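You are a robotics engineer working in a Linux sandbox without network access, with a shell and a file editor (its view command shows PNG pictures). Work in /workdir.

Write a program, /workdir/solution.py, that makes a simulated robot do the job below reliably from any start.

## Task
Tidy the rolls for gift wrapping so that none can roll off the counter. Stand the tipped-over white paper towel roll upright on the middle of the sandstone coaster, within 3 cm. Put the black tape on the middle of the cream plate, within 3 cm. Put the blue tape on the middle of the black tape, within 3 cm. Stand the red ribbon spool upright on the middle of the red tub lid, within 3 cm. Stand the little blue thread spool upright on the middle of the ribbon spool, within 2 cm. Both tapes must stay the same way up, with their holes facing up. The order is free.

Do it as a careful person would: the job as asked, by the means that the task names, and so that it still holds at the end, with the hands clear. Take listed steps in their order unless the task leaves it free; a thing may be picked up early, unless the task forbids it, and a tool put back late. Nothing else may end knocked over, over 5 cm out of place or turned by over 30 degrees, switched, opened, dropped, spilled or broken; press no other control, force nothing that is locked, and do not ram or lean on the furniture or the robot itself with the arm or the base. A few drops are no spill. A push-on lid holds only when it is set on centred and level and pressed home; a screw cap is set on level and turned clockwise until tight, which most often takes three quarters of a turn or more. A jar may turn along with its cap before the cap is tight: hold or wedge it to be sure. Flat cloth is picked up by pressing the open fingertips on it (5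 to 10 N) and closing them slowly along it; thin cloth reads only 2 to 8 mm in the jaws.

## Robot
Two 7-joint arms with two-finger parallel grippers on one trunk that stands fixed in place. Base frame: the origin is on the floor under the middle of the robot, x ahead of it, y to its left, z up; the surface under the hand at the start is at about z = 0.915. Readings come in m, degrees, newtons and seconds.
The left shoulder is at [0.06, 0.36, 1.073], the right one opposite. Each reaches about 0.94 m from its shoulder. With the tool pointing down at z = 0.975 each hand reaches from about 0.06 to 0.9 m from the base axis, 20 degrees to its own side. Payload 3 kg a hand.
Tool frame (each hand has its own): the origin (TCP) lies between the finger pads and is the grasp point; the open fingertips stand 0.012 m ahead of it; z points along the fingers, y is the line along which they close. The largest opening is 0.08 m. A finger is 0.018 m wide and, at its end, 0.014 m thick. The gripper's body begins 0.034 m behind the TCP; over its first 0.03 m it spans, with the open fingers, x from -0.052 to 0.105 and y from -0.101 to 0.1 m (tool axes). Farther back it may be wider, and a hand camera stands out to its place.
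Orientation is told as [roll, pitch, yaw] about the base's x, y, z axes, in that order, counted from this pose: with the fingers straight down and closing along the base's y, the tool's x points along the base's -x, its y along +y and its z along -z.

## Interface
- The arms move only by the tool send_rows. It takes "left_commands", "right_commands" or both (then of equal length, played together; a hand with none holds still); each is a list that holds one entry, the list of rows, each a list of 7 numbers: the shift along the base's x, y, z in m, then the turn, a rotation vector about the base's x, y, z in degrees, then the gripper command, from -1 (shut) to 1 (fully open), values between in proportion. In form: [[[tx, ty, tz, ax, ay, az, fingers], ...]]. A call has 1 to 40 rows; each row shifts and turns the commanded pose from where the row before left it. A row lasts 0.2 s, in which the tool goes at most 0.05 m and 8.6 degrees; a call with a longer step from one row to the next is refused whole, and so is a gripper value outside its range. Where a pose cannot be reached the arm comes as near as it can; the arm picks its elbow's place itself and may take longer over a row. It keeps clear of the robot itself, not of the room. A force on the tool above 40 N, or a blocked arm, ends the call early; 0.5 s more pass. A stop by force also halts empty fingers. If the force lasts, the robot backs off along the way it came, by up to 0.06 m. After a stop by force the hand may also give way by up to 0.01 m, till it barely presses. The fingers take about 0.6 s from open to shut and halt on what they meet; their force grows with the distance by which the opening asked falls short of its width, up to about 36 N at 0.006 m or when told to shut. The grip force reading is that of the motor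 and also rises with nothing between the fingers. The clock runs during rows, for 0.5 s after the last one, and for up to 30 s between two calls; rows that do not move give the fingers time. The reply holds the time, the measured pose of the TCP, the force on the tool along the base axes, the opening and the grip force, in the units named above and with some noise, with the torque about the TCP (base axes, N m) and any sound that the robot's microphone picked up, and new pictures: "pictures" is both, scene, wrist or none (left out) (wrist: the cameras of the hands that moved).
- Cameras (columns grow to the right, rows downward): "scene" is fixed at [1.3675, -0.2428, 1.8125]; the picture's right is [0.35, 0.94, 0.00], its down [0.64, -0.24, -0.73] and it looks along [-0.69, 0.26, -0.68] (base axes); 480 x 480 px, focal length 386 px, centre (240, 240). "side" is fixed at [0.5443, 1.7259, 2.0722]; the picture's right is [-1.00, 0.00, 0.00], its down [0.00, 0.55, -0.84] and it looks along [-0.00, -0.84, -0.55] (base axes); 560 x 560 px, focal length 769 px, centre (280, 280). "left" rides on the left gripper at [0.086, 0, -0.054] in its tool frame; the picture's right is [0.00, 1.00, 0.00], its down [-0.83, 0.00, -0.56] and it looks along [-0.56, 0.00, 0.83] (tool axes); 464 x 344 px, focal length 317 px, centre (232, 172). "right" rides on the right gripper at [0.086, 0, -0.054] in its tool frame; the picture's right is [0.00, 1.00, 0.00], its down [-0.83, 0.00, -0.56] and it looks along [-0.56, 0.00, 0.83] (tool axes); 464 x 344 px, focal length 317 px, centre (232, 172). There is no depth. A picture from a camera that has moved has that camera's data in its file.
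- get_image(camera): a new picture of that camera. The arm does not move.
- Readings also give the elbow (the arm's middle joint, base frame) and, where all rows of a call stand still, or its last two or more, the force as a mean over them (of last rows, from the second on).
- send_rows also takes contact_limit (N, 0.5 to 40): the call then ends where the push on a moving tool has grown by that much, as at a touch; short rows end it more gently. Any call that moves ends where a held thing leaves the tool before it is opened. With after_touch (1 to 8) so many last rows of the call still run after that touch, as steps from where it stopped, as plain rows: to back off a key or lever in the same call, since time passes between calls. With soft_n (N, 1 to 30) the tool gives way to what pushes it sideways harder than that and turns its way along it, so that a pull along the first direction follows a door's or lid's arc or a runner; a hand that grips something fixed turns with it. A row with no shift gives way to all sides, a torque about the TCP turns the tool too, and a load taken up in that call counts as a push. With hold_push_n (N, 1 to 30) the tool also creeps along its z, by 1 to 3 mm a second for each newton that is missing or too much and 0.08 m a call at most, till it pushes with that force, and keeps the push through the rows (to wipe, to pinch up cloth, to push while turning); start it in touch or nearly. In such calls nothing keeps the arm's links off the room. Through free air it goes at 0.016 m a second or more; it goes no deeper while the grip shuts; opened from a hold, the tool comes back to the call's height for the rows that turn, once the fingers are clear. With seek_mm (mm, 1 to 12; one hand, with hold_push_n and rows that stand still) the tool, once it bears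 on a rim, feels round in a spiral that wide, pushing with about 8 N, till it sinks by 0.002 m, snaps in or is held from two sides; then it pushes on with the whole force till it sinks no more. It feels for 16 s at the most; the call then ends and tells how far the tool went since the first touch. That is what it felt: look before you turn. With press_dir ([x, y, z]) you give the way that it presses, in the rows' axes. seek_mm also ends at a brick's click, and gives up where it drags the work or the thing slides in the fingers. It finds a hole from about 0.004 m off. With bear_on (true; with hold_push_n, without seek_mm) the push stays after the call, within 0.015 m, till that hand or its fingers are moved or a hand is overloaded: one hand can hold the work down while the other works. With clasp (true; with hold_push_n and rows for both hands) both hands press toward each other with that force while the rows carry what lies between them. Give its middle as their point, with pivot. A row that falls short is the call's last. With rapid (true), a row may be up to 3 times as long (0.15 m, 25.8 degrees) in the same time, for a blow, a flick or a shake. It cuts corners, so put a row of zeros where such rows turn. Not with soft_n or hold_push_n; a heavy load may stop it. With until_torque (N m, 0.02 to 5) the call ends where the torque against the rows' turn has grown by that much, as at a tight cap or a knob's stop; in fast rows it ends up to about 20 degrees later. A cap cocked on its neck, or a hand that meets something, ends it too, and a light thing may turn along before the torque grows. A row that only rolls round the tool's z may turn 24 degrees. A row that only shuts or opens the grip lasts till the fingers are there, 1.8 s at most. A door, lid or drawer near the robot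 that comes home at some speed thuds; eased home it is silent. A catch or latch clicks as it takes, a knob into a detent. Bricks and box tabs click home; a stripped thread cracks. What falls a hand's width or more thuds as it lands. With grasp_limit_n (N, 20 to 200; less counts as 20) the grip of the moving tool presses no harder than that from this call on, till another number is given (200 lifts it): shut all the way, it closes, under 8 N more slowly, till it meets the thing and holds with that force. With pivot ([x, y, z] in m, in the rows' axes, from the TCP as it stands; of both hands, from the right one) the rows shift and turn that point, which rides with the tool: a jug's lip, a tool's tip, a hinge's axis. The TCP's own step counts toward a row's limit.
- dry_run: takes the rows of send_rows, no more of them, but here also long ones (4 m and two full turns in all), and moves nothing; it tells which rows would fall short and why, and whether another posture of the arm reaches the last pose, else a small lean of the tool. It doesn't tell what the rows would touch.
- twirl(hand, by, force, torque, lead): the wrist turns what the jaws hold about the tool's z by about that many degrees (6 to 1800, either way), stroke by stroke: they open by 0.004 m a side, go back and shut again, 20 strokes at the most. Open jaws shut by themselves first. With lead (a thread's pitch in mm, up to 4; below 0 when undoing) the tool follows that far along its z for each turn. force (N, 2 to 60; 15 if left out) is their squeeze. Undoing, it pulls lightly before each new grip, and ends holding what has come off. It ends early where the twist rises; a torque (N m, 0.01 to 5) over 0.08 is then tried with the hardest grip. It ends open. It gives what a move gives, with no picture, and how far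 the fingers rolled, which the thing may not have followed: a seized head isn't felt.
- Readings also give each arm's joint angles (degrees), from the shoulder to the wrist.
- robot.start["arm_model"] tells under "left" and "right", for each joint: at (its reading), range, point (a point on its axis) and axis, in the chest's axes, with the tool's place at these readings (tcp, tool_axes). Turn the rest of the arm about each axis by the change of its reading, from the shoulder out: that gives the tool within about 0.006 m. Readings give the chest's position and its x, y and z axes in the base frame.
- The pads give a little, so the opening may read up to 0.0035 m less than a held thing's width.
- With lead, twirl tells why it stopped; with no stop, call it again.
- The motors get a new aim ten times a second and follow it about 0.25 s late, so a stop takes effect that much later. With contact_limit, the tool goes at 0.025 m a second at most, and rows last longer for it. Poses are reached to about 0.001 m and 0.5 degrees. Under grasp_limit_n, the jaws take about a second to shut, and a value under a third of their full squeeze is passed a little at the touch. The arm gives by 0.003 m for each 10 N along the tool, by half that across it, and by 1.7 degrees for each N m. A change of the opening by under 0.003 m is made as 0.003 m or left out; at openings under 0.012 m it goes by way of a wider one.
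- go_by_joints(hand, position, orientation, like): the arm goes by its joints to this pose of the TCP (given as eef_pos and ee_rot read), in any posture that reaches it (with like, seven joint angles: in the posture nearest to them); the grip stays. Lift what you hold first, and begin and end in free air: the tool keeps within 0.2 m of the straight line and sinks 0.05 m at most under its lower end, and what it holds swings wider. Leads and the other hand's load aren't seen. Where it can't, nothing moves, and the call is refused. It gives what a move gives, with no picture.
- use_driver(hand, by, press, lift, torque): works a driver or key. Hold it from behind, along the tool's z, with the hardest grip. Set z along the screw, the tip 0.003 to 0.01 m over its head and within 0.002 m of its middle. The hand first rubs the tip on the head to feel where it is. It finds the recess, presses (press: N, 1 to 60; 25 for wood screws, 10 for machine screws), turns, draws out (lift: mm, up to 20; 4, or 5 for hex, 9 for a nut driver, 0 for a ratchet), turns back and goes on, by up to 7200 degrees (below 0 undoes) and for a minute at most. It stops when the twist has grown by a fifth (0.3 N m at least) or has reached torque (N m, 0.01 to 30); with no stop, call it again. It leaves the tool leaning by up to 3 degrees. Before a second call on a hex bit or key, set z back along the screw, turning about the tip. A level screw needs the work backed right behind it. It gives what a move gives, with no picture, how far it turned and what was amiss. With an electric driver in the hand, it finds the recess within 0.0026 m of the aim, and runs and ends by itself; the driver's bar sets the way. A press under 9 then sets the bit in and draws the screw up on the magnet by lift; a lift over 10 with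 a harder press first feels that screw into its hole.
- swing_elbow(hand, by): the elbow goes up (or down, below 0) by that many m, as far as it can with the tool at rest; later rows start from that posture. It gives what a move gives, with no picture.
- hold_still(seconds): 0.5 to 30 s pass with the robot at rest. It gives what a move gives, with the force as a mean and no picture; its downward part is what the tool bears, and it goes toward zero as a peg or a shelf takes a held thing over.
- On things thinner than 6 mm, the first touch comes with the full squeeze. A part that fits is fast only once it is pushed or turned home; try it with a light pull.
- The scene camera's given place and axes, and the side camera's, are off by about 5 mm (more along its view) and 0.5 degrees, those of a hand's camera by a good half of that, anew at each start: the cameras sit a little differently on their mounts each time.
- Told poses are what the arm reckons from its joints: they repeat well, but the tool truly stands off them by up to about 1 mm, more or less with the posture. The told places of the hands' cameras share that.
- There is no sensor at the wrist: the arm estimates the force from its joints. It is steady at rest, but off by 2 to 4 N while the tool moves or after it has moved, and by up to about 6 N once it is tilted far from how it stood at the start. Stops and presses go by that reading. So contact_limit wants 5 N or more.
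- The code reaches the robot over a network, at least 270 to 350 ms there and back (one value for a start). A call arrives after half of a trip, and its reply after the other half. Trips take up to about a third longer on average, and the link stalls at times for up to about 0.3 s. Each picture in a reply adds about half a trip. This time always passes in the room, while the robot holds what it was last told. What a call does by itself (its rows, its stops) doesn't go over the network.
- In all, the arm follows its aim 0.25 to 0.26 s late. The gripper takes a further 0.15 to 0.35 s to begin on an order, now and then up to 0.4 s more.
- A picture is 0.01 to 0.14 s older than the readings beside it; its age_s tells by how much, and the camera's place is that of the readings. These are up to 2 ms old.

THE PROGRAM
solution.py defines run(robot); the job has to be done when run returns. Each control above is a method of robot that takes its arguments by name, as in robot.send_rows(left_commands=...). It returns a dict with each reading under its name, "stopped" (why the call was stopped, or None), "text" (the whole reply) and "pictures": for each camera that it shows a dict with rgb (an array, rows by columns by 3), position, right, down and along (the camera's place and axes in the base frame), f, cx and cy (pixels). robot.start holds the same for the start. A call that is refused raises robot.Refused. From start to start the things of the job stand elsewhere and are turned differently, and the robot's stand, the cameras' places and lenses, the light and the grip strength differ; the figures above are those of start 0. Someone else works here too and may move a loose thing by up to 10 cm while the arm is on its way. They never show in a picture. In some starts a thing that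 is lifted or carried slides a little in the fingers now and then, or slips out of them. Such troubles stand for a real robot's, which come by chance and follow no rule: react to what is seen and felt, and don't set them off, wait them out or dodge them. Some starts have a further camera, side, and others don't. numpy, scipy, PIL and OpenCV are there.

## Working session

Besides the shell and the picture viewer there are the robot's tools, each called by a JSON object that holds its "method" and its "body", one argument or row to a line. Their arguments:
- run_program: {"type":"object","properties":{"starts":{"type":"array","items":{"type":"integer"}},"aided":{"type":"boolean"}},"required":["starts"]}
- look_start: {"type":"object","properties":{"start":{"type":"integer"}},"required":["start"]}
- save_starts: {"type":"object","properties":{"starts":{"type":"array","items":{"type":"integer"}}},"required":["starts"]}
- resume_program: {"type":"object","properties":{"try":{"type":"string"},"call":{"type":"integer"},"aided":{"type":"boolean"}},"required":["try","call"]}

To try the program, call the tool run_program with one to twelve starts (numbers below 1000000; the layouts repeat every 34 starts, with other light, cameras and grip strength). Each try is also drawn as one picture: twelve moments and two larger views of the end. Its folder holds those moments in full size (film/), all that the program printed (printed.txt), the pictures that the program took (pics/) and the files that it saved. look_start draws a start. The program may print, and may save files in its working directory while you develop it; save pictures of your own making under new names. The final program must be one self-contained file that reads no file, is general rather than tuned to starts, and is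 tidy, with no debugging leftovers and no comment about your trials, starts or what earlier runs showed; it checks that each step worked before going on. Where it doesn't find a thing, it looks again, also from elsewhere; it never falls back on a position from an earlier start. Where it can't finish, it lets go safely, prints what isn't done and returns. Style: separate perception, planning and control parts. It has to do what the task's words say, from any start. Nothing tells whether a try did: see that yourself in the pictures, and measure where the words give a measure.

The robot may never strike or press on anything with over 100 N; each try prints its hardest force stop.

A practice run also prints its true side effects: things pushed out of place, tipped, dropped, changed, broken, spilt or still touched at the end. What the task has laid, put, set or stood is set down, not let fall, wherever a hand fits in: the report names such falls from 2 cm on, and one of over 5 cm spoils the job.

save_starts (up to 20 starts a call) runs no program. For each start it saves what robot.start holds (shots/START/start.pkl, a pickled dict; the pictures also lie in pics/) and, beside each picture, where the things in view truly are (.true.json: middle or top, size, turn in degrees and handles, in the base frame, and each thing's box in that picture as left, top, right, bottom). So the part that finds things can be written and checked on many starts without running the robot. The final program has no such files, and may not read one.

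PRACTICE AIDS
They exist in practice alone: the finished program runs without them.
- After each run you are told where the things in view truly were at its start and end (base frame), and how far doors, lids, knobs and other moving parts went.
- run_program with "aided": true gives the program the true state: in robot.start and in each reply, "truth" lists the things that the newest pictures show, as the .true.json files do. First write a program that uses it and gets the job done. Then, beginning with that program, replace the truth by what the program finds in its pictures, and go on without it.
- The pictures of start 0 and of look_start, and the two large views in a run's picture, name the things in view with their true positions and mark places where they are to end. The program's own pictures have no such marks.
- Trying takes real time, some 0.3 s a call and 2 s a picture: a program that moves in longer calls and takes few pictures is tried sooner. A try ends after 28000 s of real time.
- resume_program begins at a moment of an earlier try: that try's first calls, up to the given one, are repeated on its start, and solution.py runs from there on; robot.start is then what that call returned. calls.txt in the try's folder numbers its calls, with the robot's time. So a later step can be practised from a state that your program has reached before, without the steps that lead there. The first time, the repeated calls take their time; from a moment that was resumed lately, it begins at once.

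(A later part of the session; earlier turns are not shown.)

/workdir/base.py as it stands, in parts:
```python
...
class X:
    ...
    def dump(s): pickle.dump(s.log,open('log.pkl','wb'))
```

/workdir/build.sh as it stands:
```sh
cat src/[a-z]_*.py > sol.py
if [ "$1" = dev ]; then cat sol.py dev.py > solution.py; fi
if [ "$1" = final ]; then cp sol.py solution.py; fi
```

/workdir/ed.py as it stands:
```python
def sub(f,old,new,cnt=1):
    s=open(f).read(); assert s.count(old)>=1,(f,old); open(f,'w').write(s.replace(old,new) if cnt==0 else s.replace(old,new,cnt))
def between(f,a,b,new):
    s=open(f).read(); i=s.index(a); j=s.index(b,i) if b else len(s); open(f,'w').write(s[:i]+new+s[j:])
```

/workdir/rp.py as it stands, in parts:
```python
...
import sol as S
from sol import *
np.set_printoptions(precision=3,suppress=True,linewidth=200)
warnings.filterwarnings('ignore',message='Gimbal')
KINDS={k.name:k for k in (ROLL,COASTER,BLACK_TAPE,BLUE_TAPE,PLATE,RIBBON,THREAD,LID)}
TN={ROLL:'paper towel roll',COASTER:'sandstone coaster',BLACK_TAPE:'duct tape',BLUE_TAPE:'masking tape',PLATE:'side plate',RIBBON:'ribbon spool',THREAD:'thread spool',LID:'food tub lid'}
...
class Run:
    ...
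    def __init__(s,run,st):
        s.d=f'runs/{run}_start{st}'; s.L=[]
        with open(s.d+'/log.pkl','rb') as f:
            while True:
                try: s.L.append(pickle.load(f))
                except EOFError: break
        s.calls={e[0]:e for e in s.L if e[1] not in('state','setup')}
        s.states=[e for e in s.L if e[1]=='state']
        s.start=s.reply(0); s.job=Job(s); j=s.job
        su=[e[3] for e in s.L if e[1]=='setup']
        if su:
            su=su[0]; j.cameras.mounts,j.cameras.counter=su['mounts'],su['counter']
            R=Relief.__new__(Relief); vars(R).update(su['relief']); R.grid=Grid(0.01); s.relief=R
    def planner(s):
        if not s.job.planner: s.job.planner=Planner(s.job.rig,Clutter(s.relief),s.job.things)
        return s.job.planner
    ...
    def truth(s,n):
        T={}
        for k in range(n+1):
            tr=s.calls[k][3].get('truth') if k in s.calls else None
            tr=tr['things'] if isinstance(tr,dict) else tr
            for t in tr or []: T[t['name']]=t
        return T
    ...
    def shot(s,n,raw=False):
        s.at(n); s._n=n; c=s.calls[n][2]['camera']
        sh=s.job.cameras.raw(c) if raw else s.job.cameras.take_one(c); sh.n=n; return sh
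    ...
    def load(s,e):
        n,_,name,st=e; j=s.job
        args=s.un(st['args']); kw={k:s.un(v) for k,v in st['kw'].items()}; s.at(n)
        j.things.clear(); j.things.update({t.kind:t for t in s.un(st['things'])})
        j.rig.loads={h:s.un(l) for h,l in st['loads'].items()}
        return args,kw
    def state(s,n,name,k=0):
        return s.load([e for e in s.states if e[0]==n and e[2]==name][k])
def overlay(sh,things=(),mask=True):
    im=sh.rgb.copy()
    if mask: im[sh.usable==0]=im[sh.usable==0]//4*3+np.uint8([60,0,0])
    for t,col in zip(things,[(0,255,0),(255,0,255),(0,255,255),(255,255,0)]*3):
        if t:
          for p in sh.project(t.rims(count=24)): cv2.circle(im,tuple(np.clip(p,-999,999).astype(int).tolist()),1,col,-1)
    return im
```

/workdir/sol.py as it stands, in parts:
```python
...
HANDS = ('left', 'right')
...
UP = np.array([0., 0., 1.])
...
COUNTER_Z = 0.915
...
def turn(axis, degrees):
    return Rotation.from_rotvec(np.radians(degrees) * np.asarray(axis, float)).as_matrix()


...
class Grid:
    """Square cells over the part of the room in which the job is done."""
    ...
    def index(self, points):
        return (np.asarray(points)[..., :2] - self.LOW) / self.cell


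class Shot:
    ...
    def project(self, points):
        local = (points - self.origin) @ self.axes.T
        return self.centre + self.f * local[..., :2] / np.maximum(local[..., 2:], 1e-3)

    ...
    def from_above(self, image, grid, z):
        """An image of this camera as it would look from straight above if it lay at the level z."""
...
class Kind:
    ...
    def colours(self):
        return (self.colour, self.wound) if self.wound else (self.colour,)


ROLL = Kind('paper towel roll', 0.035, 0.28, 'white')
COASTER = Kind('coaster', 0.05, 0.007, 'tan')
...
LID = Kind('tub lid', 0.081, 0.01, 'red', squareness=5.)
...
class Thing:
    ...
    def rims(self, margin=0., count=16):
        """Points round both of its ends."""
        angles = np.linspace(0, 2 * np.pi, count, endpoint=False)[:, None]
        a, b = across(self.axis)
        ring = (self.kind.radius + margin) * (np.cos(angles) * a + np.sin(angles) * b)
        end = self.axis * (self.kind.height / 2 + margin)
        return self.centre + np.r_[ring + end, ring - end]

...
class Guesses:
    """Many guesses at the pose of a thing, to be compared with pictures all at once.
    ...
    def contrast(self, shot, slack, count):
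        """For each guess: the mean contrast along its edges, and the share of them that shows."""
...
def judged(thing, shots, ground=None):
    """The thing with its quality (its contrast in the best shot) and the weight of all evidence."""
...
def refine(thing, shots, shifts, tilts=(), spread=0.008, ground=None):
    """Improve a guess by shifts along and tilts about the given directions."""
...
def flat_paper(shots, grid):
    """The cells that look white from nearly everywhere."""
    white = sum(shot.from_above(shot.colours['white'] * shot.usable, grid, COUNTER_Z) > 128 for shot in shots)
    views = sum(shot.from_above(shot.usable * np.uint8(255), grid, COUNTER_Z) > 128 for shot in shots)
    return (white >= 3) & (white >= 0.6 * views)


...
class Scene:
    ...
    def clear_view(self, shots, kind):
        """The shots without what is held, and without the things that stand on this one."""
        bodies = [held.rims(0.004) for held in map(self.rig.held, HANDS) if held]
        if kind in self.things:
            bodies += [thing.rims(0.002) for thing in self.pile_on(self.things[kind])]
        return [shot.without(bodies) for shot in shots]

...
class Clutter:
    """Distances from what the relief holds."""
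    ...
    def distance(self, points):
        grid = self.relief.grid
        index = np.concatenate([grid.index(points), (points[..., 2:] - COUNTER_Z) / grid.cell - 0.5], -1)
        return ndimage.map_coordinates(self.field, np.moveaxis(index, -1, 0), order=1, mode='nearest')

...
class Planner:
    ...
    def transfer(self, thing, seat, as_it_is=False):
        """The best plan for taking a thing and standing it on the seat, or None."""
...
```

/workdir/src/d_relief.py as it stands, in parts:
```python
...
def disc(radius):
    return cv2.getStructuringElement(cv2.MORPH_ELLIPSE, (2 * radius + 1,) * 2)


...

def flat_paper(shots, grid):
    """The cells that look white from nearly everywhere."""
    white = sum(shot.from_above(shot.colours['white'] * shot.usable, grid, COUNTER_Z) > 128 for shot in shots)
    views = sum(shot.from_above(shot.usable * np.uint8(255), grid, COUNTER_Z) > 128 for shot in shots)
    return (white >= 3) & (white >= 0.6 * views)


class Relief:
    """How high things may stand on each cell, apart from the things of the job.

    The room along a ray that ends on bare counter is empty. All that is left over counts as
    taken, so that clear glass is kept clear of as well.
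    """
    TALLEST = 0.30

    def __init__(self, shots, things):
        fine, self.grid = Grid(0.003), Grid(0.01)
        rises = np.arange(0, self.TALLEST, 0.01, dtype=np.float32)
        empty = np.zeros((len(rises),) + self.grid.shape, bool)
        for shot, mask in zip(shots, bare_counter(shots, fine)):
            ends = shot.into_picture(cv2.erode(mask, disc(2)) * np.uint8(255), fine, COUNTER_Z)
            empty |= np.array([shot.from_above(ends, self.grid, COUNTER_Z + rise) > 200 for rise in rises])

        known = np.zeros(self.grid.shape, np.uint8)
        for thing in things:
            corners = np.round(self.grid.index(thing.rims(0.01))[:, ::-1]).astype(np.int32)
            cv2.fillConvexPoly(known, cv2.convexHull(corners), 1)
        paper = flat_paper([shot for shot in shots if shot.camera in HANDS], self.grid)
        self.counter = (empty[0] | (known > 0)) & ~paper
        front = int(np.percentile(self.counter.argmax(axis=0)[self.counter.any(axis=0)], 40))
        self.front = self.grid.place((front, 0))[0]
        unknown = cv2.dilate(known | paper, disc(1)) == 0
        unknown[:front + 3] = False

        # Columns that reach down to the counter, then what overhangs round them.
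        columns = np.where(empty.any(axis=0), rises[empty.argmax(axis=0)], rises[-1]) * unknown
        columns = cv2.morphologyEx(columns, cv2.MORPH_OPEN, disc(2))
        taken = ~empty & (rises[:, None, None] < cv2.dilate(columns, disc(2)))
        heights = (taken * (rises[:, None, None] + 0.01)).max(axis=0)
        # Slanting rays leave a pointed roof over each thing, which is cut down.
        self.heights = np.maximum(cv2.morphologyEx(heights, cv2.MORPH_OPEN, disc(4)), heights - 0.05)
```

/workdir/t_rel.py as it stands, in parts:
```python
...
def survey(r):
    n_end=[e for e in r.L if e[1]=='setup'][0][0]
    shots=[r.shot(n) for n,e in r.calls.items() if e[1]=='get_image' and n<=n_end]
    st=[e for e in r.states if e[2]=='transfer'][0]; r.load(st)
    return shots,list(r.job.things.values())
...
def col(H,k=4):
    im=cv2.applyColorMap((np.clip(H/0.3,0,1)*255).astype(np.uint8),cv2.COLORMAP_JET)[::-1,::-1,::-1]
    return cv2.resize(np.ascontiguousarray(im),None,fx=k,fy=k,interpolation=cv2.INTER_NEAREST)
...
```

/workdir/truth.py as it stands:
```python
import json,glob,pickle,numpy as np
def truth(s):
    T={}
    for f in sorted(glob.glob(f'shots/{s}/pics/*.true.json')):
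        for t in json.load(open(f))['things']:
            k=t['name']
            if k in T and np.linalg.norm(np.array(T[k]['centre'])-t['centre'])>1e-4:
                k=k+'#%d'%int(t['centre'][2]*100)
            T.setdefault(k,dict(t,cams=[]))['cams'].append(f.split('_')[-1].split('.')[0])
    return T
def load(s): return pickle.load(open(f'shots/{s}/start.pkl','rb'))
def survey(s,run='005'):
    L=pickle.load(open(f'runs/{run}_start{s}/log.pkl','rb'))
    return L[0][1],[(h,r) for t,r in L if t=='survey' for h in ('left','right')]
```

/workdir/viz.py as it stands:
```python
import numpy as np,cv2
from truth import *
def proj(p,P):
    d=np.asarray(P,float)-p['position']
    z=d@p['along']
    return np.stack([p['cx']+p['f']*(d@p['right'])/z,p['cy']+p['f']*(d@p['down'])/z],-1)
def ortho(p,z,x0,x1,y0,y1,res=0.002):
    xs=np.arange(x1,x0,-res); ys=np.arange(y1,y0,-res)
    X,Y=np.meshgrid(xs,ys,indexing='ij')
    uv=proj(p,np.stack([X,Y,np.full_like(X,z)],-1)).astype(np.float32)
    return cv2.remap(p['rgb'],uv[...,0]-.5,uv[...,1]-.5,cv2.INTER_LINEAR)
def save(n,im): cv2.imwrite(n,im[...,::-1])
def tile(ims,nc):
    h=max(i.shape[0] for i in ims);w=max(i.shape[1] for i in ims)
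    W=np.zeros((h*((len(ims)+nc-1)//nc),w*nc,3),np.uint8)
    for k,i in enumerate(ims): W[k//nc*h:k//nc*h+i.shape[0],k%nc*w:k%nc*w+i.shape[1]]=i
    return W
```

View /workdir/v.png

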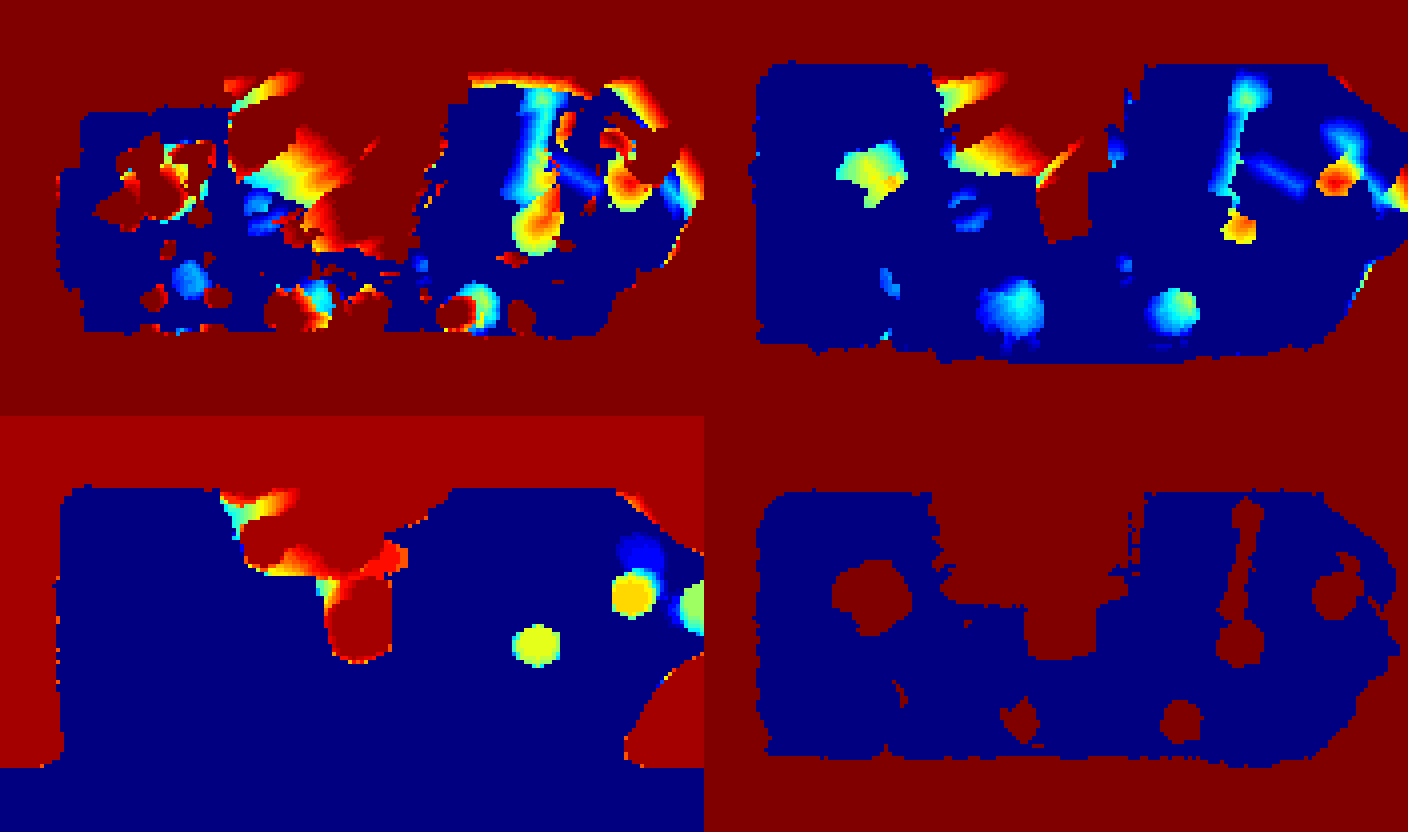

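```bash
cd /workdir && cat > t_v.py <<'E'
from t_rel import *
from viz import ortho
r=Run('009',39); shots,things=survey(r)
ims=[]
for sh in [r.shot(n) for n in (68,15,16,13,26)]:
    xs=np.arange(1.1,0.6,-.0015); ys=np.arange(0.35,-0.35,-.0015)
    X,Y=np.meshgrid(xs,ys,indexing='ij')
    uv=sh.project(np.stack([X,Y,X*0+1.0],-1)).astype(np.float32)
    im=cv2.remap(sh.rgb,uv,None,cv2.INTER_LINEAR)
    for k in range(0,500,100): im[int(k/1.5),::4]=(0,255,0)
    for k in range(50,700,100): im[::4,int(k/1.5)]=(0,255,0)
    ims.append(im)
g=Grid(0.01); p=flat_paper([s for s in shots if s.camera in HANDS],g)
ims.append(col(p*.3,2))
save('v.png',tile(ims,3))
T=r.truth(60); print({k:v for k,v in T.items() if 'size' not in v})
import json
for f in glob.glob('shots/5/**/*.true.json',recursive=True)[:4]:
    d=json.load(open(f)); d=d['things'] if isinstance(d,dict) else d
    print([t for t in d if 'pan' in t['name']])
E
python t_v.py
```

```text
{'paper towel': {'name': 'paper towel', 'centre': [0.73, -0.582, 0.915], 'corners': [[0.831, -0.523, 0.915], [0.733, -0.471, 0.916], [0.639, -0.647, 0.915], [0.737, -0.699, 0.915]], 'top_z': 0.916, 'own_corners': [[0.639, -0.647, 0.915], [0.639, -0.647, 0.916], [0.733, -0.471, 0.916], [0.733, -0.471, 0.915]], 'lies_open': 0.58}}
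[]
[]
[]
[]
```

View /workdir/v.png

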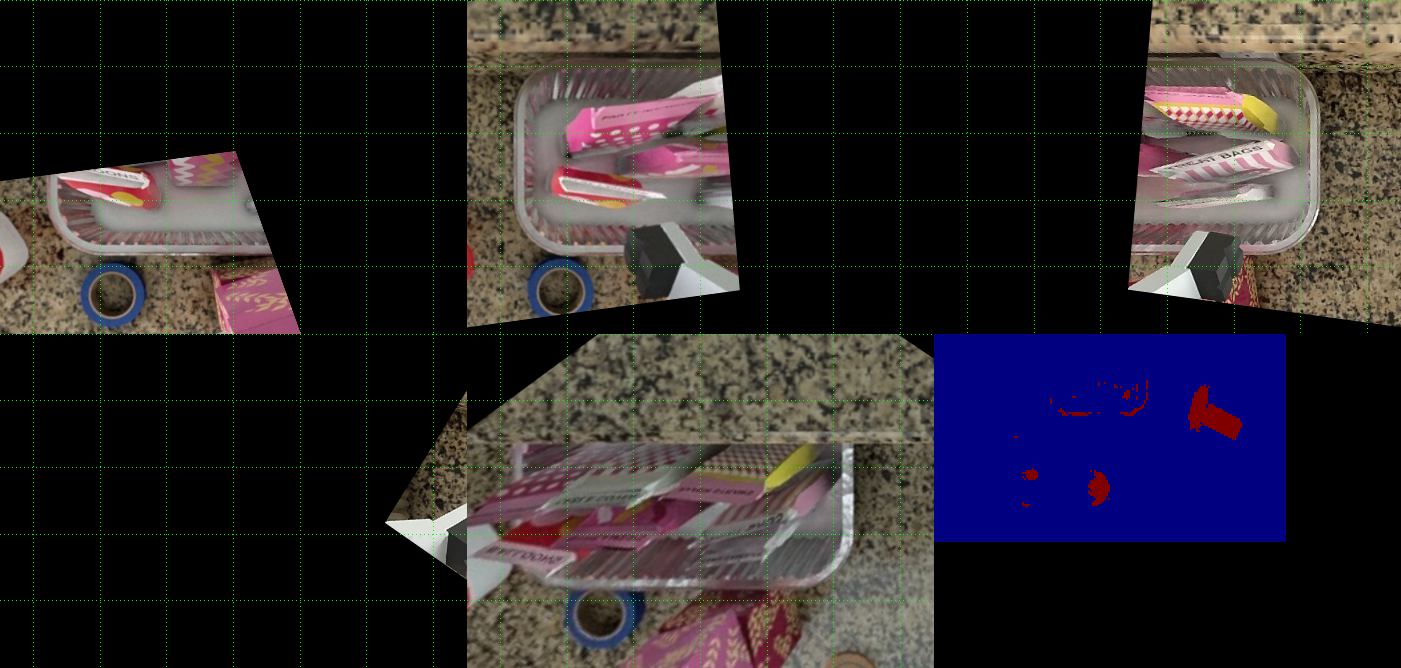

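```bash
cd /workdir && cat t_all.py; python - <<'E'
from ed import *
between('src/d_relief.py','def flat_paper','class Relief','''def footprint(things, grid):
    covered = np.zeros(grid.shape, np.uint8)
    for thing in things:
        corners = np.round(grid.index(thing.rims(0.01))[:, ::-1]).astype(np.int32)
        cv2.fillConvexPoly(covered, cv2.convexHull(corners), 1)
    return covered > 0


def flat_paper(shots, grid, roll):
    """The cells that look white from nearly everywhere and adjoin the roll's cells."""
    white = sum(shot.from_above(shot.colours['white'] * shot.usable, grid, COUNTER_Z) > 128
                for shot in shots)
    views = sum(shot.from_above(shot.usable * np.uint8(255), grid, COUNTER_Z) > 128 for shot in shots)
    return ndimage.binary_propagation(roll, mask=(white >= 3) & (white >= 0.6 * views))


''')
between('src/d_relief.py','        known = np.zeros','        self.counter','''        known = footprint(things, self.grid)
        paper = flat_paper([shot for shot in shots if shot.camera in HANDS], self.grid,
                           footprint([thing for thing in things if thing.kind is ROLL], self.grid))
''')
sub('src/d_relief.py','(empty[0] | (known > 0)) & ~paper','(empty[0] | known) & ~paper')
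sub('src/d_relief.py','cv2.dilate(known | paper, disc(1)) == 0','~ndimage.binary_dilation(known | paper)')
sub('src/d_relief.py','cv2.dilate(columns, disc(2))','cv2.dilate(columns, disc(OVER))')
sub('src/d_relief.py','class Relief','OVER=5\nclass Relief')
E
sh build.sh
cat > t_rel2.py <<'E'
from t_rel import *
import os
def truth_points(r):
    T={}; boxes={}
    for n,e in r.calls.items():
        tr=e[3].get('truth'); tr=tr['things'] if isinstance(tr,dict) else tr
        for t in tr or []:
            if 'size' in t and any(k in t['name'] for k in ('gift','tumbler','glass','pack')): boxes[(t['name'],round(t['centre'][2],2),round(t['centre'][1],1))]=t
    up=[t for t in boxes.values() if t['name']=='pink gift box' and t['centre'][2]>1.1][0]['centre']
    a=np.linspace(0,2*np.pi,80); c=np.array([up[0]+.222,up[1]+.066])
    pan=np.c_[c[0]+np.sign(np.cos(a))*.066+.08*np.cos(a),c[1]+np.sign(np.sin(a))*.173+.08*np.sin(a),a*0+1.0]
    pan=np.r_[pan,[[c[0]-.146,c[1]+y,1.0] for y in np.linspace(-.17,.17,18)]]
    P={'pan':pan,'box':[],'glass':[],'pack':[]}
    for t in boxes.values():
        s=np.array(t['size'])/2
        if 'tumbler' in t['name'] or 'glass' in t['name']:
            if t['centre'][1]>-0.7: P['glass']+=list(t['centre']+np.c_[s[1]*np.cos(a),s[1]*np.sin(a),a*0+s[2]])
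        elif 'gift' in t['name']: P['box']+=[t['centre']+turn(UP,t['yaw'])@(s*[x,y,1]) for x in(-1,0,1) for y in(-1,0,1)]
        else: P['pack']+=[t['centre']+turn(UP,t['yaw'])@(s*[x,0,1]) for x in(-1,0,1)]
    return {k:np.array(v) for k,v in P.items()}
def all_runs():
    seen={}
    for d in sorted(glob.glob('runs/00[789]_start*')):
        run,st=d[5:].split('_start'); seen[int(st)]=run
    return [(run,st) for st,run in sorted(seen.items())]
if __name__=='__main__':
    ims=[]
    for run,st in all_runs()[int(sys.argv[1])::int(sys.argv[2])]:
        r=Run(run,st); shots,things=survey(r); P=truth_points(r)
        R=Relief(shots,things); s=''
        for rel in (r.relief,R):
            C=Clutter(rel); s+=' | '+' '.join('%s %3.0f'%(k,1000*C.distance(v).max()) for k,v in P.items() if len(v))
        print(run,st,s); ims.append(col(R.heights,2))
        pickle.dump({k:v for k,v in vars(R).items() if k!='grid'},open(r.d+'/relief.pkl','wb'))
    save(f'v{sys.argv[1]}.png',tile(ims,4))
E
(python t_rel2.py 0 2 > o0.txt &  python t_rel2.py 1 2 > o1.txt; wait); cat o0.txt o1.txt
```

```text
from rp import *
import time
run=sys.argv[1]
for st in map(int,sys.argv[2:]):
    r=Run(run,st); P=r.planner(); out=[]; seen=set(); t0=time.time()
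    for e in r.states:
        if e[2]=='transfer' and e[3]['args'][0][1] not in seen:
            seen.add(e[3]['args'][0][1]); a,_=r.load(e); t=time.time(); p=P.transfer(*a)
            out.append('%s %s'%(a[0].kind.name[:5],'%.0f'%p.cost if p else 'NONE'))
            if a[0].kind is ROLL and p: out.append('g%s r%s %.1fs'%(ang(p.grasp.pose).round(),(p.release.p*1000).round(),time.time()-t))
    print(st,*out,flush=True)
007 13  | pan  69 box   6 glass   4 pack  21 | pan  13 box   2 glass  -3 pack   5
007 15  | pan  57 box   4 glass  18 pack   1 | pan  14 box   2 glass   6 pack  -6
008 17  | pan  70 box  22 glass  11 pack   8 | pan  12 box   4 glass   1 pack -16
007 19  | pan  62 box   4 glass   4 pack  19 | pan  13 box  -6 glass  -3 pack  -1
007 21  | pan  65 box  14 glass   8 pack   8 | pan   0 box -11 glass   3 pack   9
009 23  | pan  65 box  11 glass   8 pack  15 | pan   8 box   3 glass   1 pack   6
009 25  | pan  66 box   5 glass  11 pack  10 | pan   3 box   5 glass   1 pack   9
008 27  | pan  60 box   4 glass  16 pack   6 | pan   3 box   4 glass   1 pack   1
008 29  | pan  72 box  14 glass   8 pack   7 | pan  13 box   8 glass   1 pack   7
009 31  | pan  63 box   9 glass   4 pack   5 | pan   8 box  -6 glass   1 pack   5
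009 33  | pan  60 box  14 glass  11 pack   8 | pan  13 box   5 glass   3 pack  -3
009 35  | pan  49 box  11 glass   9 pack  12 | pan   3 box  11 glass  -2 pack  11
009 37  | pan  70 box   6 glass  16 pack  18 | pan   3 box   2 glass   3 pack   5
009 39  | pan  69 box  13 glass   4 pack  28 | pan  23 box   8 glass   1 pack -12
007 14  | pan  60 box  14 glass   9 pack  14 | pan  17 box  -6 glass   1 pack   8
007 16  | pan  62 box  26 glass   9 pack  26 | pan   3 box   8 glass  -3 pack   5
007 18  | pan  63 box   4 glass  10 pack  34 | pan  13 box  -4 glass  -3 pack   7
007 20  | pan  77 box  14 glass  11 pack  10 | pan  -2 box  -6 glass   1 pack -12
008 22  | pan 105 box  14 glass  10 pack  41 | pan   3 box  -6 glass   3 pack   7
008 24  | pan  67 box   8 glass   9 pack  24 | pan   3 box  -6 glass  -2 pack   5
008 26  | pan  67 box   9 glass  11 pack  -8 | pan   3 box  -4 glass  -2 pack  -8
008 28  | pan  67 box   2 glass   8 pack   5 | pan  21 box   2 glass   1 pack   1
009 30  | pan  72 box  11 glass  11 pack  -5 | pan  13 box  -5 glass   3 pack  -5
009 32  | pan  64 box   6 glass   5 pack  20 | pan   3 box  -6 glass   1 pack -12
009 34  | pan  63 box   9 glass  10 pack   5 | pan   9 box  -6 glass   1 pack   5
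009 36  | pan  59 box  10 glass  11 pack  14 | pan   9 box -10 glass   3 pack   9
009 38  | pan  68 box   4 glass   4 pack  39 | pan  13 box   4 glass  -3 pack  -1
```

View /workdir/v0.png

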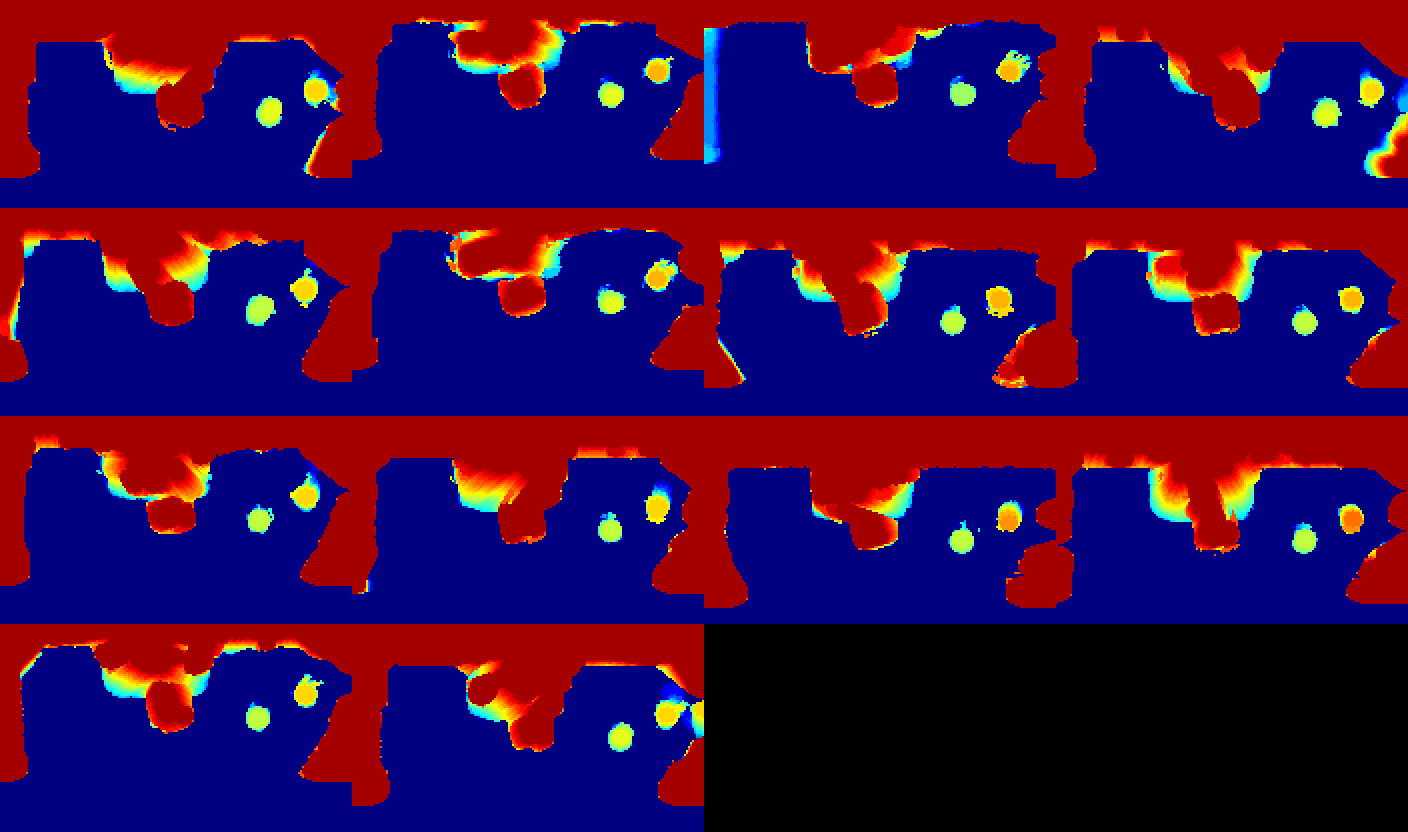

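```bash
cd /workdir && python - <<'E'
from ed import *
sub('src/d_relief.py','OVER=5\n','')
sub('src/d_relief.py','disc(OVER)','disc(5)')
sub('src/d_relief.py',"""        # Slanting rays leave a pointed roof over each thing, which is cut down.
        self.heights = np.maximum(cv2.morphologyEx(heights, cv2.MORPH_OPEN, disc(4)), heights - 0.05)""",
"""        # Slanting rays leave a pointed roof over each tall thing, which is cut down.
        self.heights = np.maximum(cv2.morphologyEx(heights, cv2.MORPH_OPEN, disc(4)),
                                  heights - np.clip(heights - 0.11, 0, 0.05))""")
sub('rp.py',"R.grid=Grid(0.01); s.relief=R","R.grid=Grid(0.01); s.relief=R\n            if NEW and os.path.exists(s.d+'/relief.pkl'): vars(R).update(pickle.load(open(s.d+'/relief.pkl','rb')))")
sub('rp.py',"from sol import *","from sol import *\nimport os\nNEW=os.environ.get('NEW')")
E
sh build.sh
(python t_rel2.py 0 2 > o0.txt &  python t_rel2.py 1 2 > o1.txt; wait); cat o0.txt o1.txt | awk -F'|' '{print $1,$3}' | paste - - 
cat > t_all2.py <<'E'
from t_rel2 import *
for run,st in all_runs()[int(sys.argv[1])::2]:
    r=Run(run,st); old=Clutter(r.relief); R=copy.copy(r.relief); vars(R).update(pickle.load(open(r.d+'/relief.pkl','rb'))); new=Clutter(R)
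    P=r.planner(); out=[]; seen=set()
    for e in r.states:
        if e[2]=='transfer' and e[3]['args'][0][1] not in seen:
            seen.add(e[3]['args'][0][1]); a,_=r.load(e); s=[]
            for P.clutter in (old,new):
                p=P.transfer(*a); s.append('%.0f'%p.cost if p else 'NONE')
            out.append('%s %s'%(a[0].kind.name[:5],'>'.join(s)))
    print(st,*out,flush=True)
E
(python t_all2.py 0 > o0.txt &  python t_all2.py 1 > o1.txt; wait); cat o0.txt o1.txt
```

```text
007 13    pan   9 box   2 glass  -3 pack   5	007 15    pan   3 box   2 glass   6 pack  -6
008 17    pan   5 box   4 glass   1 pack -16	007 19    pan  13 box  -6 glass  -3 pack  -1
007 21    pan   0 box -11 glass   3 pack   9	009 23    pan   7 box   3 glass   1 pack   6
009 25    pan   3 box   5 glass   1 pack   9	008 27    pan   3 box   4 glass   1 pack   1
008 29    pan  13 box   8 glass   1 pack   7	009 31    pan   8 box  -6 glass   1 pack   5
009 33    pan  13 box   5 glass   3 pack  -3	009 35    pan   3 box  11 glass  -2 pack  11
009 37    pan   3 box   2 glass   3 pack   5	009 39    pan  18 box   8 glass   1 pack -12
007 14    pan   3 box  -6 glass   1 pack   8	007 16    pan   3 box   8 glass  -3 pack   5
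007 18    pan  13 box  -4 glass  -3 pack   7	007 20    pan  -2 box  -6 glass   1 pack -12
008 22    pan   3 box  -6 glass   3 pack   7	008 24    pan   3 box  -6 glass  -2 pack   5
008 26    pan   3 box  -4 glass  -2 pack  -8	008 28    pan  21 box   2 glass   1 pack   1
009 30    pan  13 box  -5 glass   3 pack  -5	009 32    pan   3 box  -6 glass   1 pack -12
009 34    pan   3 box  -6 glass   1 pack   5	009 36    pan   6 box -10 glass   3 pack   9
009 38    pan  13 box   4 glass  -3 pack  -1	
13 black 14>14 blue  12>12 ribbo 12>12 threa 14>14 paper 11>16
15 black 14>14 blue  12>12 ribbo 14>14 threa 13>13 paper 17>19
17 black 13>14 blue  12>12 ribbo 12>12 threa 12>12 paper 19>22
19 black 17>13 blue  11>11 ribbo 13>13 threa 12>12 paper 15>15
21 black 14>14 blue  12>12 ribbo 10>10 threa 12>12 paper 28>23
23 black 13>13 blue  11>11 ribbo 12>12 threa 12>14 paper 811>31
25 black 13>13 blue  12>12 ribbo 12>12 threa 14>14 paper 13>15
27 black 14>23 blue  12>15 ribbo 13>13 threa 14>14 paper 14>85
29 black 14>14 blue  11>11 ribbo 12>12 threa 13>13 paper 16>19
31 black 14>14 blue  12>17 ribbo 12>12 threa 15>15 paper 12>14
33 black 16>16 blue  11>11 ribbo 11>11 threa 13>13 paper 25>26
35 black 15>16 blue  12>14 ribbo 12>12 threa 12>12 paper 12>21
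37 black 13>13 blue  11>11 ribbo 12>12 threa 14>14 paper 18>23
39 black 14>14 blue  12>13 ribbo 10>10 threa 13>13 paper 11>13
14 black 14>14 blue  11>12 ribbo 10>10 threa 13>13 paper 10>16
16 black 14>14 blue  12>12 ribbo 12>17 threa 12>12 paper 14>13
18 black 13>18 blue  12>16 ribbo 13>13 threa 13>13 paper 11>13
20 black 14>14 blue  12>15 ribbo 11>11 threa 13>13 paper 12>14
22 black 14>14 blue  13>13 ribbo 12>12 threa 13>13 paper 14>19
24 black 15>19 blue  14>14 ribbo 11>11 threa 11>11 paper 11>13
26 black 15>15 blue  11>11 ribbo 12>12 threa 13>13 paper 12>14
28 black 14>14 blue  11>15 ribbo 13>13 threa 13>13 paper 10>12
30 black 13>14 blue  11>11 ribbo 13>13 threa 12>12 paper 15>18
32 black 14>14 blue  12>12 ribbo 11>11 threa 14>14 paper 12>15
34 black 15>15 blue  12>12 ribbo 13>13 threa 12>12 paper 11>32
36 black 14>14 blue  12>12 ribbo 13>18 threa 15>15 paper 12>18
38 black 13>13 blue  12>12 ribbo 12>12 threa 13>14 paper 15>15
```

```bash
cd /workdir; awk '{t=$1+0; if (t>335) print}' runs/009_start23/log.txt | grep -v "swin\|viewpoint" | cut -c1-170 | head -95; cat t_route.py
```

```text
 338.2   #189 send l 12 (400 520 1360) (0 10 0) q (-14 -20 -6 94 -6 114 -22) F (-0 -0 -3) w 58.7/0 
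 339.5   transfer paper towel roll (700 -310 922) -> <plan 811 right g(900 -424 956)(0 -12 -14) r(695 -306 1082)(0 78 136)> 4.1s
 339.5 pick right paper towel roll 
 349.4   #191 send r 20 (884 -420 1033) (0 -12 -14) q (-3 54 -1 44 -2 70 11) F (0 0 1) w 79.9/0 
 349.4   track paper towel roll [ri192 sc193 si194] -> <paper towel roll (920 -428 950) l90 b166 q0.86 w1.15 err(1 -0 -1) t90> 0.4s
 352.9   #195 send r 2 (888 -420 1014) (0 -12 -15) q (-3 58 -1 41 -2 70 11) F (1 0 2) w 79.9/0 
 352.9   track paper towel roll [ri196 sc197 si198] -> <paper towel roll (920 -428 950) l90 b166 q0.86 w1.05 err(1 -0 -1) t90> 0.4s
 356.1   #199 send r 1 (890 -420 1007) (0 -12 -14) q (-3 57 -1 42 -2 68 11) F (1 -0 2) w 79.9/0 
 359.8   #200 send r 14 (900 -424 956) (0 -12 -15) q (-4 65 -1 35 -2 68 11) F (1 -1 5) w 79.9/0 
 361.7   #201 send r 1 (899 -423 957) (-0 -12 -14) q (-4 66 -1 34 -2 69 11) F (2 1 3) w 55.4/29 
 363.2   #202 send r 4 (900 -423 984) (-0 -12 -14) q (-4 68 -1 27 -2 73 11) F (-2 -1 3) w 54.8/28 
 363.2 SETBACK in pick the right hand did not arrive (out of reach)
 364.3   #203 send r 1 (900 -423 983) (-0 -12 -14) q (-4 68 -1 27 -2 74 11) F (-1 -1 2) w 54.8/28 
 364.3 put_aside right
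 364.3   best_release right -> [9.19 <(530 -333 1076)(-1 78 90)>] 5.8s
 371.5   #204 send r 37 (897 -423 997) (-0 -12 -14) q (-4 68 -1 24 -2 76 11) F (-1 1 -1) w 54.8/28 
 371.5 SETBACK in put_aside the right hand did not arrive (out of reach)
 372.6   #205 send r 1 (897 -423 997) (-0 -12 -14) q (-4 68 -1 24 -2 76 11) F (-1 1 -1) w 54.8/28 
 372.6 lower_anywhere right
 376.0   #206 send r 16 (896 -423 957) (-0 -12 -14) q (-3 63 -2 39 -1 67 11) F (-0 -0 3) w 54.8/28 stopped in row 13 (right hand): the force on the tool changed by as mu
 376.0 let_go right <paper towel roll (917 -428 950) l90 b166 q0.86 w1.05 err(2 -1 -1) t90>
 377.5   #207 send r 1 (897 -424 956) (-0 -12 -15) q (-3 64 -2 37 -1 67 11) F (-1 0 3) w 79.9/0 
 379.1   #208 send r 4 (886 -420 1015) (-0 -11 -15) q (-3 56 -2 43 -1 70 11) F (-2 -1 1) w 79.9/0 
 380.6   #209 send r 3 (874 -417 1074) (-0 -11 -15) q (-3 53 -2 40 -1 76 11) F (2 0 -1) w 79.9/0 
 380.6 attempt paper towel roll
 380.6 find_again paper towel roll
 384.3   #210 send r 12 (788 -382 1284) (22 19 -84) q (-6 23 -2 63 24 76 78) F (-0 -0 1) w 79.9/0 
 392.0   #212 send r 30 (767 -601 1297) (-31 13 106) q (-25 18 6 72 8 57 -132) F (0 0 4) w 79.9/0 
 392.0   find paper towel roll [ri211 ri213] -> <paper towel roll (917 -429 950) l90 b166 q0.89 w1.35 err(1 -1 -1) t90> 0.3s
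 392.0   look_closely paper towel roll [ri211 ri213] -> None 0.1s
 397.6   #214 send r 18 (400 -520 1359) (0 10 -0) q (-26 -20 2 95 -3 114 -25) F (2 -1 1) w 79.9/0 
 398.8   transfer paper towel roll (700 -310 922) -> <plan 18 right g(898 -424 956)(0 12 166) r(695 -306 1042)(-180 78 -44)> 4.2s
 398.8 pick right paper towel roll 
 409.0   #216 send r 24 (882 -420 1034) (-0 12 166) q (-12 56 19 43 -19 72 -164) F (-2 -0 1) w 79.9/0 
 409.0   track paper towel roll [ri217 sc218 si219] -> <paper towel roll (917 -429 950) l90 b166 q0.58 w0.88 err(1 -1 -1) t90> 0.3s
 412.3   #220 send r 2 (886 -422 1016) (0 12 166) q (-12 56 19 44 -20 69 -164) F (0 -1 3) w 79.9/0 
 412.3   track paper towel roll [ri221 sc222 si223] -> <paper towel roll (917 -429 950) l90 b166 q0.55 w0.80 err(1 -1 -1) t90> 0.3s
 415.5   #224 send r 1 (887 -421 1008) (-0 12 166) q (-12 57 19 44 -20 68 -164) F (-1 -0 2) w 79.9/0 
 419.2   #225 send r 14 (897 -426 955) (0 12 167) q (-11 64 18 40 -20 66 -165) F (0 1 2) w 79.9/0 
 421.4   #226 send r 1 (897 -425 955) (0 12 166) q (-11 65 18 38 -20 68 -165) F (-1 -1 2) w 54.8/28 
 423.0   #227 send r 4 (895 -425 1005) (0 12 166) q (-8 66 15 28 -17 76 -167) F (-2 -1 1) w 54.8/28 
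 423.0 line_up right coaster
 423.0   best_release right -> [46.09 <(696 -307 1042)(179 78 -45)>] 5.8s
 435.3   #228 send r 24 (698 -308 1091) (179 78 -44) q (31 15 -11 124 -116 81 -36) F (0 -6 4) w 54.8/28 
 439.7   #229 send l 12 (542 342 1349) (-0 -26 -76) q (4 -14 -11 96 24 94 -81) F (0 1 -1) w 58.7/0 
 439.7   in_hand right [le230 ri231 sc232 si233] -> None 0.2s
 439.7   track coaster [le234 ri235 sc236 si237] -> <coaster (698 -308 918) l0 b0 q0.57 w0.52 err(-2 1 0) t0> 0.0s
 447.1   #238 send r 8 (696 -307 1060) (-180 78 -43) q (31 19 -10 124 -115 82 -32) F (-1 -6 5) w 54.8/29 
 447.1   track coaster [le239 ri240 sc241 si242] -> <coaster (692 -297 918) l0 b0 q0.46 w0.17 err(-8 12 0) t0> 0.0s
 447.1   track coaster [le243 ri244 sc245 si246] -> <coaster (692 -296 918) l0 b0 q0.47 w0.18 err(-8 13 0) t0> 0.0s
 453.4   #247 send r 3 (696 -307 1091) (180 79 -44) q (31 15 -11 124 -115 81 -36) F (-0 -7 4) w 54.8/28 
 457.5   #248 send l 12 (401 520 1360) (0 10 0) q (-13 -20 -7 94 -6 114 -22) F (-1 -1 -2) w 58.7/0 
 458.8   best_release right -> [1.41 <(688 -293 1042)(179 78 -45)>] 1.7s
 461.9   #250 send r 3 (688 -292 1091) (180 78 -44) q (32 15 -10 125 -114 82 -36) F (-0 -7 3) w 54.8/28 
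 466.4   #251 send l 12 (542 342 1350) (-0 -26 -77) q (5 -13 -12 96 23 94 -81) F (1 1 1) w 58.7/0 
 466.4   in_hand right [le252 ri253 sc254 si255] -> None 0.2s
 466.4   track coaster [le256 ri257 sc258 si259] -> <coaster (694 -300 918) l0 b0 q0.67 w0.39 err(-6 9 0) t0> 0.0s
 473.8   #260 send r 8 (688 -293 1060) (177 78 -47) q (32 18 -10 125 -114 84 -33) F (-1 -6 5) w 54.8/28 
 473.8   track coaster [le261 ri262 sc263 si264] -> <coaster (699 -309 918) l0 b0 q0.42 w0.33 err(-1 0 0) t0> 0.0s
 473.8   track coaster [le265 ri266 sc267 si268] -> <coaster (699 -309 918) l0 b0 q0.43 w0.33 err(-1 -0 0) t0> 0.0s
 480.8   #269 send r 3 (688 -292 1092) (179 78 -45) q (32 15 -10 125 -114 82 -36) F (-0 -6 3) w 54.8/28 
 484.3   #270 send l 12 (400 520 1361) (-0 10 -0) q (-12 -20 -8 94 -6 114 -22) F (-1 -1 -1) w 58.7/0 
 485.4   best_release right -> [1.75 <(695 -306 1042)(179 78 -45)>] 1.8s
 488.5   #272 send r 2 (695 -306 1092) (179 78 -44) q (30 15 -10 124 -116 81 -36) F (0 -5 4) w 54.8/28 
 492.2   #273 send l 12 (543 341 1349) (0 -26 -76) q (6 -14 -13 96 23 93 -80) F (0 1 0) w 58.7/0 
 492.2   in_hand right [le274 ri275 sc276 si277] -> None 0.2s
 492.2   track coaster [le278 ri279 sc280 si281] -> <coaster (698 -309 918) l0 b0 q0.61 w0.52 err(-2 0 0) t0> 0.0s
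 499.8   #282 send r 9 (695 -305 1059) (-180 78 -44) q (31 19 -10 124 -115 83 -32) F (-2 -8 5) w 54.8/28 
 499.8   track coaster [le283 ri284 sc285 si286] -> <coaster (690 -297 918) l0 b0 q0.55 w0.23 err(-10 12 0) t0> 0.0s
 499.8   track coaster [le287 ri288 sc289 si290] -> <coaster (690 -298 918) l0 b0 q0.53 w0.22 err(-10 11 0) t0> 0.0s
 506.0   #291 send r 3 (694 -306 1091) (179 78 -45) q (30 15 -10 124 -116 81 -36) F (1 -5 4) w 54.8/28 
 509.5   #292 send l 12 (400 520 1360) (-0 10 0) q (-12 -20 -8 94 -6 115 -21) F (1 -0 -0) w 58.7/0 
 510.7   best_release right -> [1.41 <(686 -295 1042)(179 78 -45)>] 1.8s
 513.8   #294 send r 2 (686 -295 1092) (179 78 -45) q (31 14 -10 125 -114 82 -36) F (1 -5 2) w 54.8/28 
 517.5   #295 send l 12 (543 341 1348) (0 -26 -77) q (7 -13 -13 96 23 93 -81) F (-0 2 -2) w 58.7/0 
 517.5   in_hand right [le296 ri297 sc298 si299] -> None 0.2s
 517.5   track coaster [le300 ri301 sc302 si303] -> <coaster (698 -308 918) l0 b0 q0.55 w0.48 err(-2 1 0) t0> 0.0s
 517.5   track coaster [le304 ri305 sc306 si307] -> <coaster (699 -308 918) l0 b0 q0.56 w0.50 err(-1 1 0) t0> 0.0s
 517.5 SETBACK in line_up the coaster keeps moving
 525.8   #308 send r 1 (686 -295 1092) (179 78 -45) q (31 14 -10 125 -114 82 -36) F (-1 -5 3) w 54.8/28 
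 525.8 put_aside right
 529.3   #309 send l 12 (400 520 1360) (0 10 0) q (-13 -20 -7 94 -6 115 -21) F (-0 -1 -2) w 58.7/0 
 530.5   best_release right -> [3.81 <(556 -217 1035)(179 78 -45)>] 1.8s
 534.6   #311 send r 7 (556 -217 1085) (179 78 -45) q (41 5 -1 140 -101 96 -35) F (-0 -6 5) w 54.8/28 
 534.6   in_hand right [le312 ri313 sc314 si315] -> None 0.2s
 534.6 set_down right (560 -220 915)
 541.1   #316 send r 17 (556 -216 1037) (179 78 -45) q (41 12 -0 139 -100 98 -30) F (1 -5 4) w 54.8/29 stopped in row 15 (right hand): the force on the tool changed by as
 541.1 let_go right <paper towel roll (560 -220 1055) l0 b-137 q0.55 w0.80 err(-2 2 -2) t4>
 542.5   #317 send r 1 (556 -216 1037) (179 78 -45) q (41 12 -0 139 -100 98 -30) F (1 -5 4) w 79.9/0 
 544.4   #318 send r 5 (514 -176 1024) (179 78 -45) q (45 14 4 139 -94 103 -28) F (2 -6 4) w 79.9/0 
 546.0   #319 send r 3 (492 -155 1078) (179 78 -45) q (47 6 6 140 -91 104 -35) F (0 -5 4) w 79.9/0 
 546.0 attempt paper towel roll
 546.0 find_again paper towel roll
 550.6   #320 send r 16 (466 -173 1289) (-25 17 42) q (38 -12 -1 101 -27 105 -11) F (-1 -2 2) w 79.9/0 
 554.9   #322 send r 12 (609 -355 1312) (-0 -4 110) q (30 3 -32 80 5 99 -112) F (1 -0 1) w 79.9/0 
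from rp import *
def brk(P,hand,way,load,opening=None,q=None,start=None):
    rig=P.rig; arm=rig.arms[hand]; start=start or rig.pose(hand); q=rig.posture(hand) if q is None else q
    pl,tu=along_paths([[start]+way],(3,9,9,3)); Q,m=arm.follow(q[None],pl,tu); Q=Q[0]
    c,r=arm.balls(Q,opening or rig.opening(hand)); oc,orr=rig.balls(other(hand))
    f=lambda x,k=1000:' '.join('%4.0f'%min(v*k,999) for v in x)
    print('  way',[ (tuple((w.p*1000).astype(int).tolist())) for w in way])
    print('  strain',f(arm.strain(Q),1)); print('  miss  ',f(m[0])); print('  q4    ',f(np.degrees(Q[:,3]),1));print('  q1    ',f(np.degrees(Q[:,0]),1))
    print('  clut  ',f((P.clutter.distance(c)-r).min(1)))
    print('  oarm  ',f((np.linalg.norm(c[:,:,None]-oc,axis=3)-r[:,None]-orr).min((1,2))))
    if load:
        pts=pl[0][:,None]+surface(load)@tu[0].swapaxes(1,2)
        print('  Lclut ',f(P.clutter.distance(pts).min(1))); print('  Lz    ',f(pts[...,2].min(1)-.915))
if __name__=='__main__':
  for st,n in ((23,177),(25,156),(26,None),(29,173),(30,171)):
    r=Run('008',st); P=r.planner()
    e=[e for e in r.states if e[2]=='best_release' and e[3]['args'][1][1]==ROLL.name][0]
    (hand,load,seat,op),_=r.load(e)
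    opts=sorted(P.releases(hand,[(P.rig.pose(hand),P.rig.posture(hand),load)],seat,op),key=lambda o:o[0])
    c,way,_=P.route(hand,opts[0][2].shifted(UP*LIFT),P.rig.opening(hand),load)
    print(st,[round(o[0]) for o in opts[:5]],'route',round(c)); brk(P,hand,way,load)
```

```bash
cd /workdir && cat > t_v.py <<'E'
from rp import *
r=Run('009',23); ims=[]
for n,kind in ((242,COASTER),(99,LID)):
    (k,shots),_=r.state(n,'track'); sc=r.job.scene; known=sc.things[kind]
    shots=sc.clear_view(shots,kind); T=r.truth(n)[TN[kind]]
    true=replace(known,centre=np.array(T['centre']))
    near=refine(known,shots,np.eye(3)[:2],[],0.005)
    print('known',known.centre,judged(known,shots).weight,'true',true.centre,judged(true,shots).weight,'near',near.centre,near.weight)
    for sh in shots:
        print(sh.camera,[[round(float(x[0]),2) for x in Guesses(kind,t.centre[None],t.axis[None],np.array([t.spin])).contrast(sh,0.003,48)] for t in (true,near)])
        c=sh.project(true.centre); z=4 if sh.camera!=('right' if kind is COASTER else 'left') else 1
        im=cv2.resize(overlay(sh),None,fx=z,fy=z,interpolation=cv2.INTER_CUBIC)
        for t,col in ((true,(0,255,0)),(near,(0,255,255))):
            for p in sh.project(t.rims(count=32)[:32]): cv2.circle(im,tuple(((p+.5)*z).astype(int).tolist()),1,col,-1)
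        if z>1: im=cv2.getRectSubPix(im,(340,340),tuple((c*z).tolist()))
        ims.append(cv2.resize(im,(340,340)))
save('v.png',tile(ims,4))
E
python t_v.py
```

```text
known [ 0.698 -0.308  0.918] 0.008361007833811065 true [ 0.7   -0.309  0.918] -0.007517029185419008 near [ 0.689 -0.296  0.918] 0.07346949692904617
left [[-0.1, 0.52], [0.33, 0.56]]
right [[0.0, 0.0], [0.0, 0.0]]
scene [[0.03, 0.35], [0.0, 0.37]]
side [[0.22, 0.65], [-0.02, 0.52]]
known [0.867 0.465 1.013] 1.1910027043558773 true [0.872 0.464 1.013] 0.874757060487201 near [0.869 0.458 1.013] 1.3401686487028037
left [[0.85, 0.35], [0.51, 0.35]]
right [[0.18, 0.83], [0.72, 0.83]]
scene [[0.37, 0.48], [0.42, 0.48]]
side [[0.46, 0.83], [0.6, 0.85]]
```

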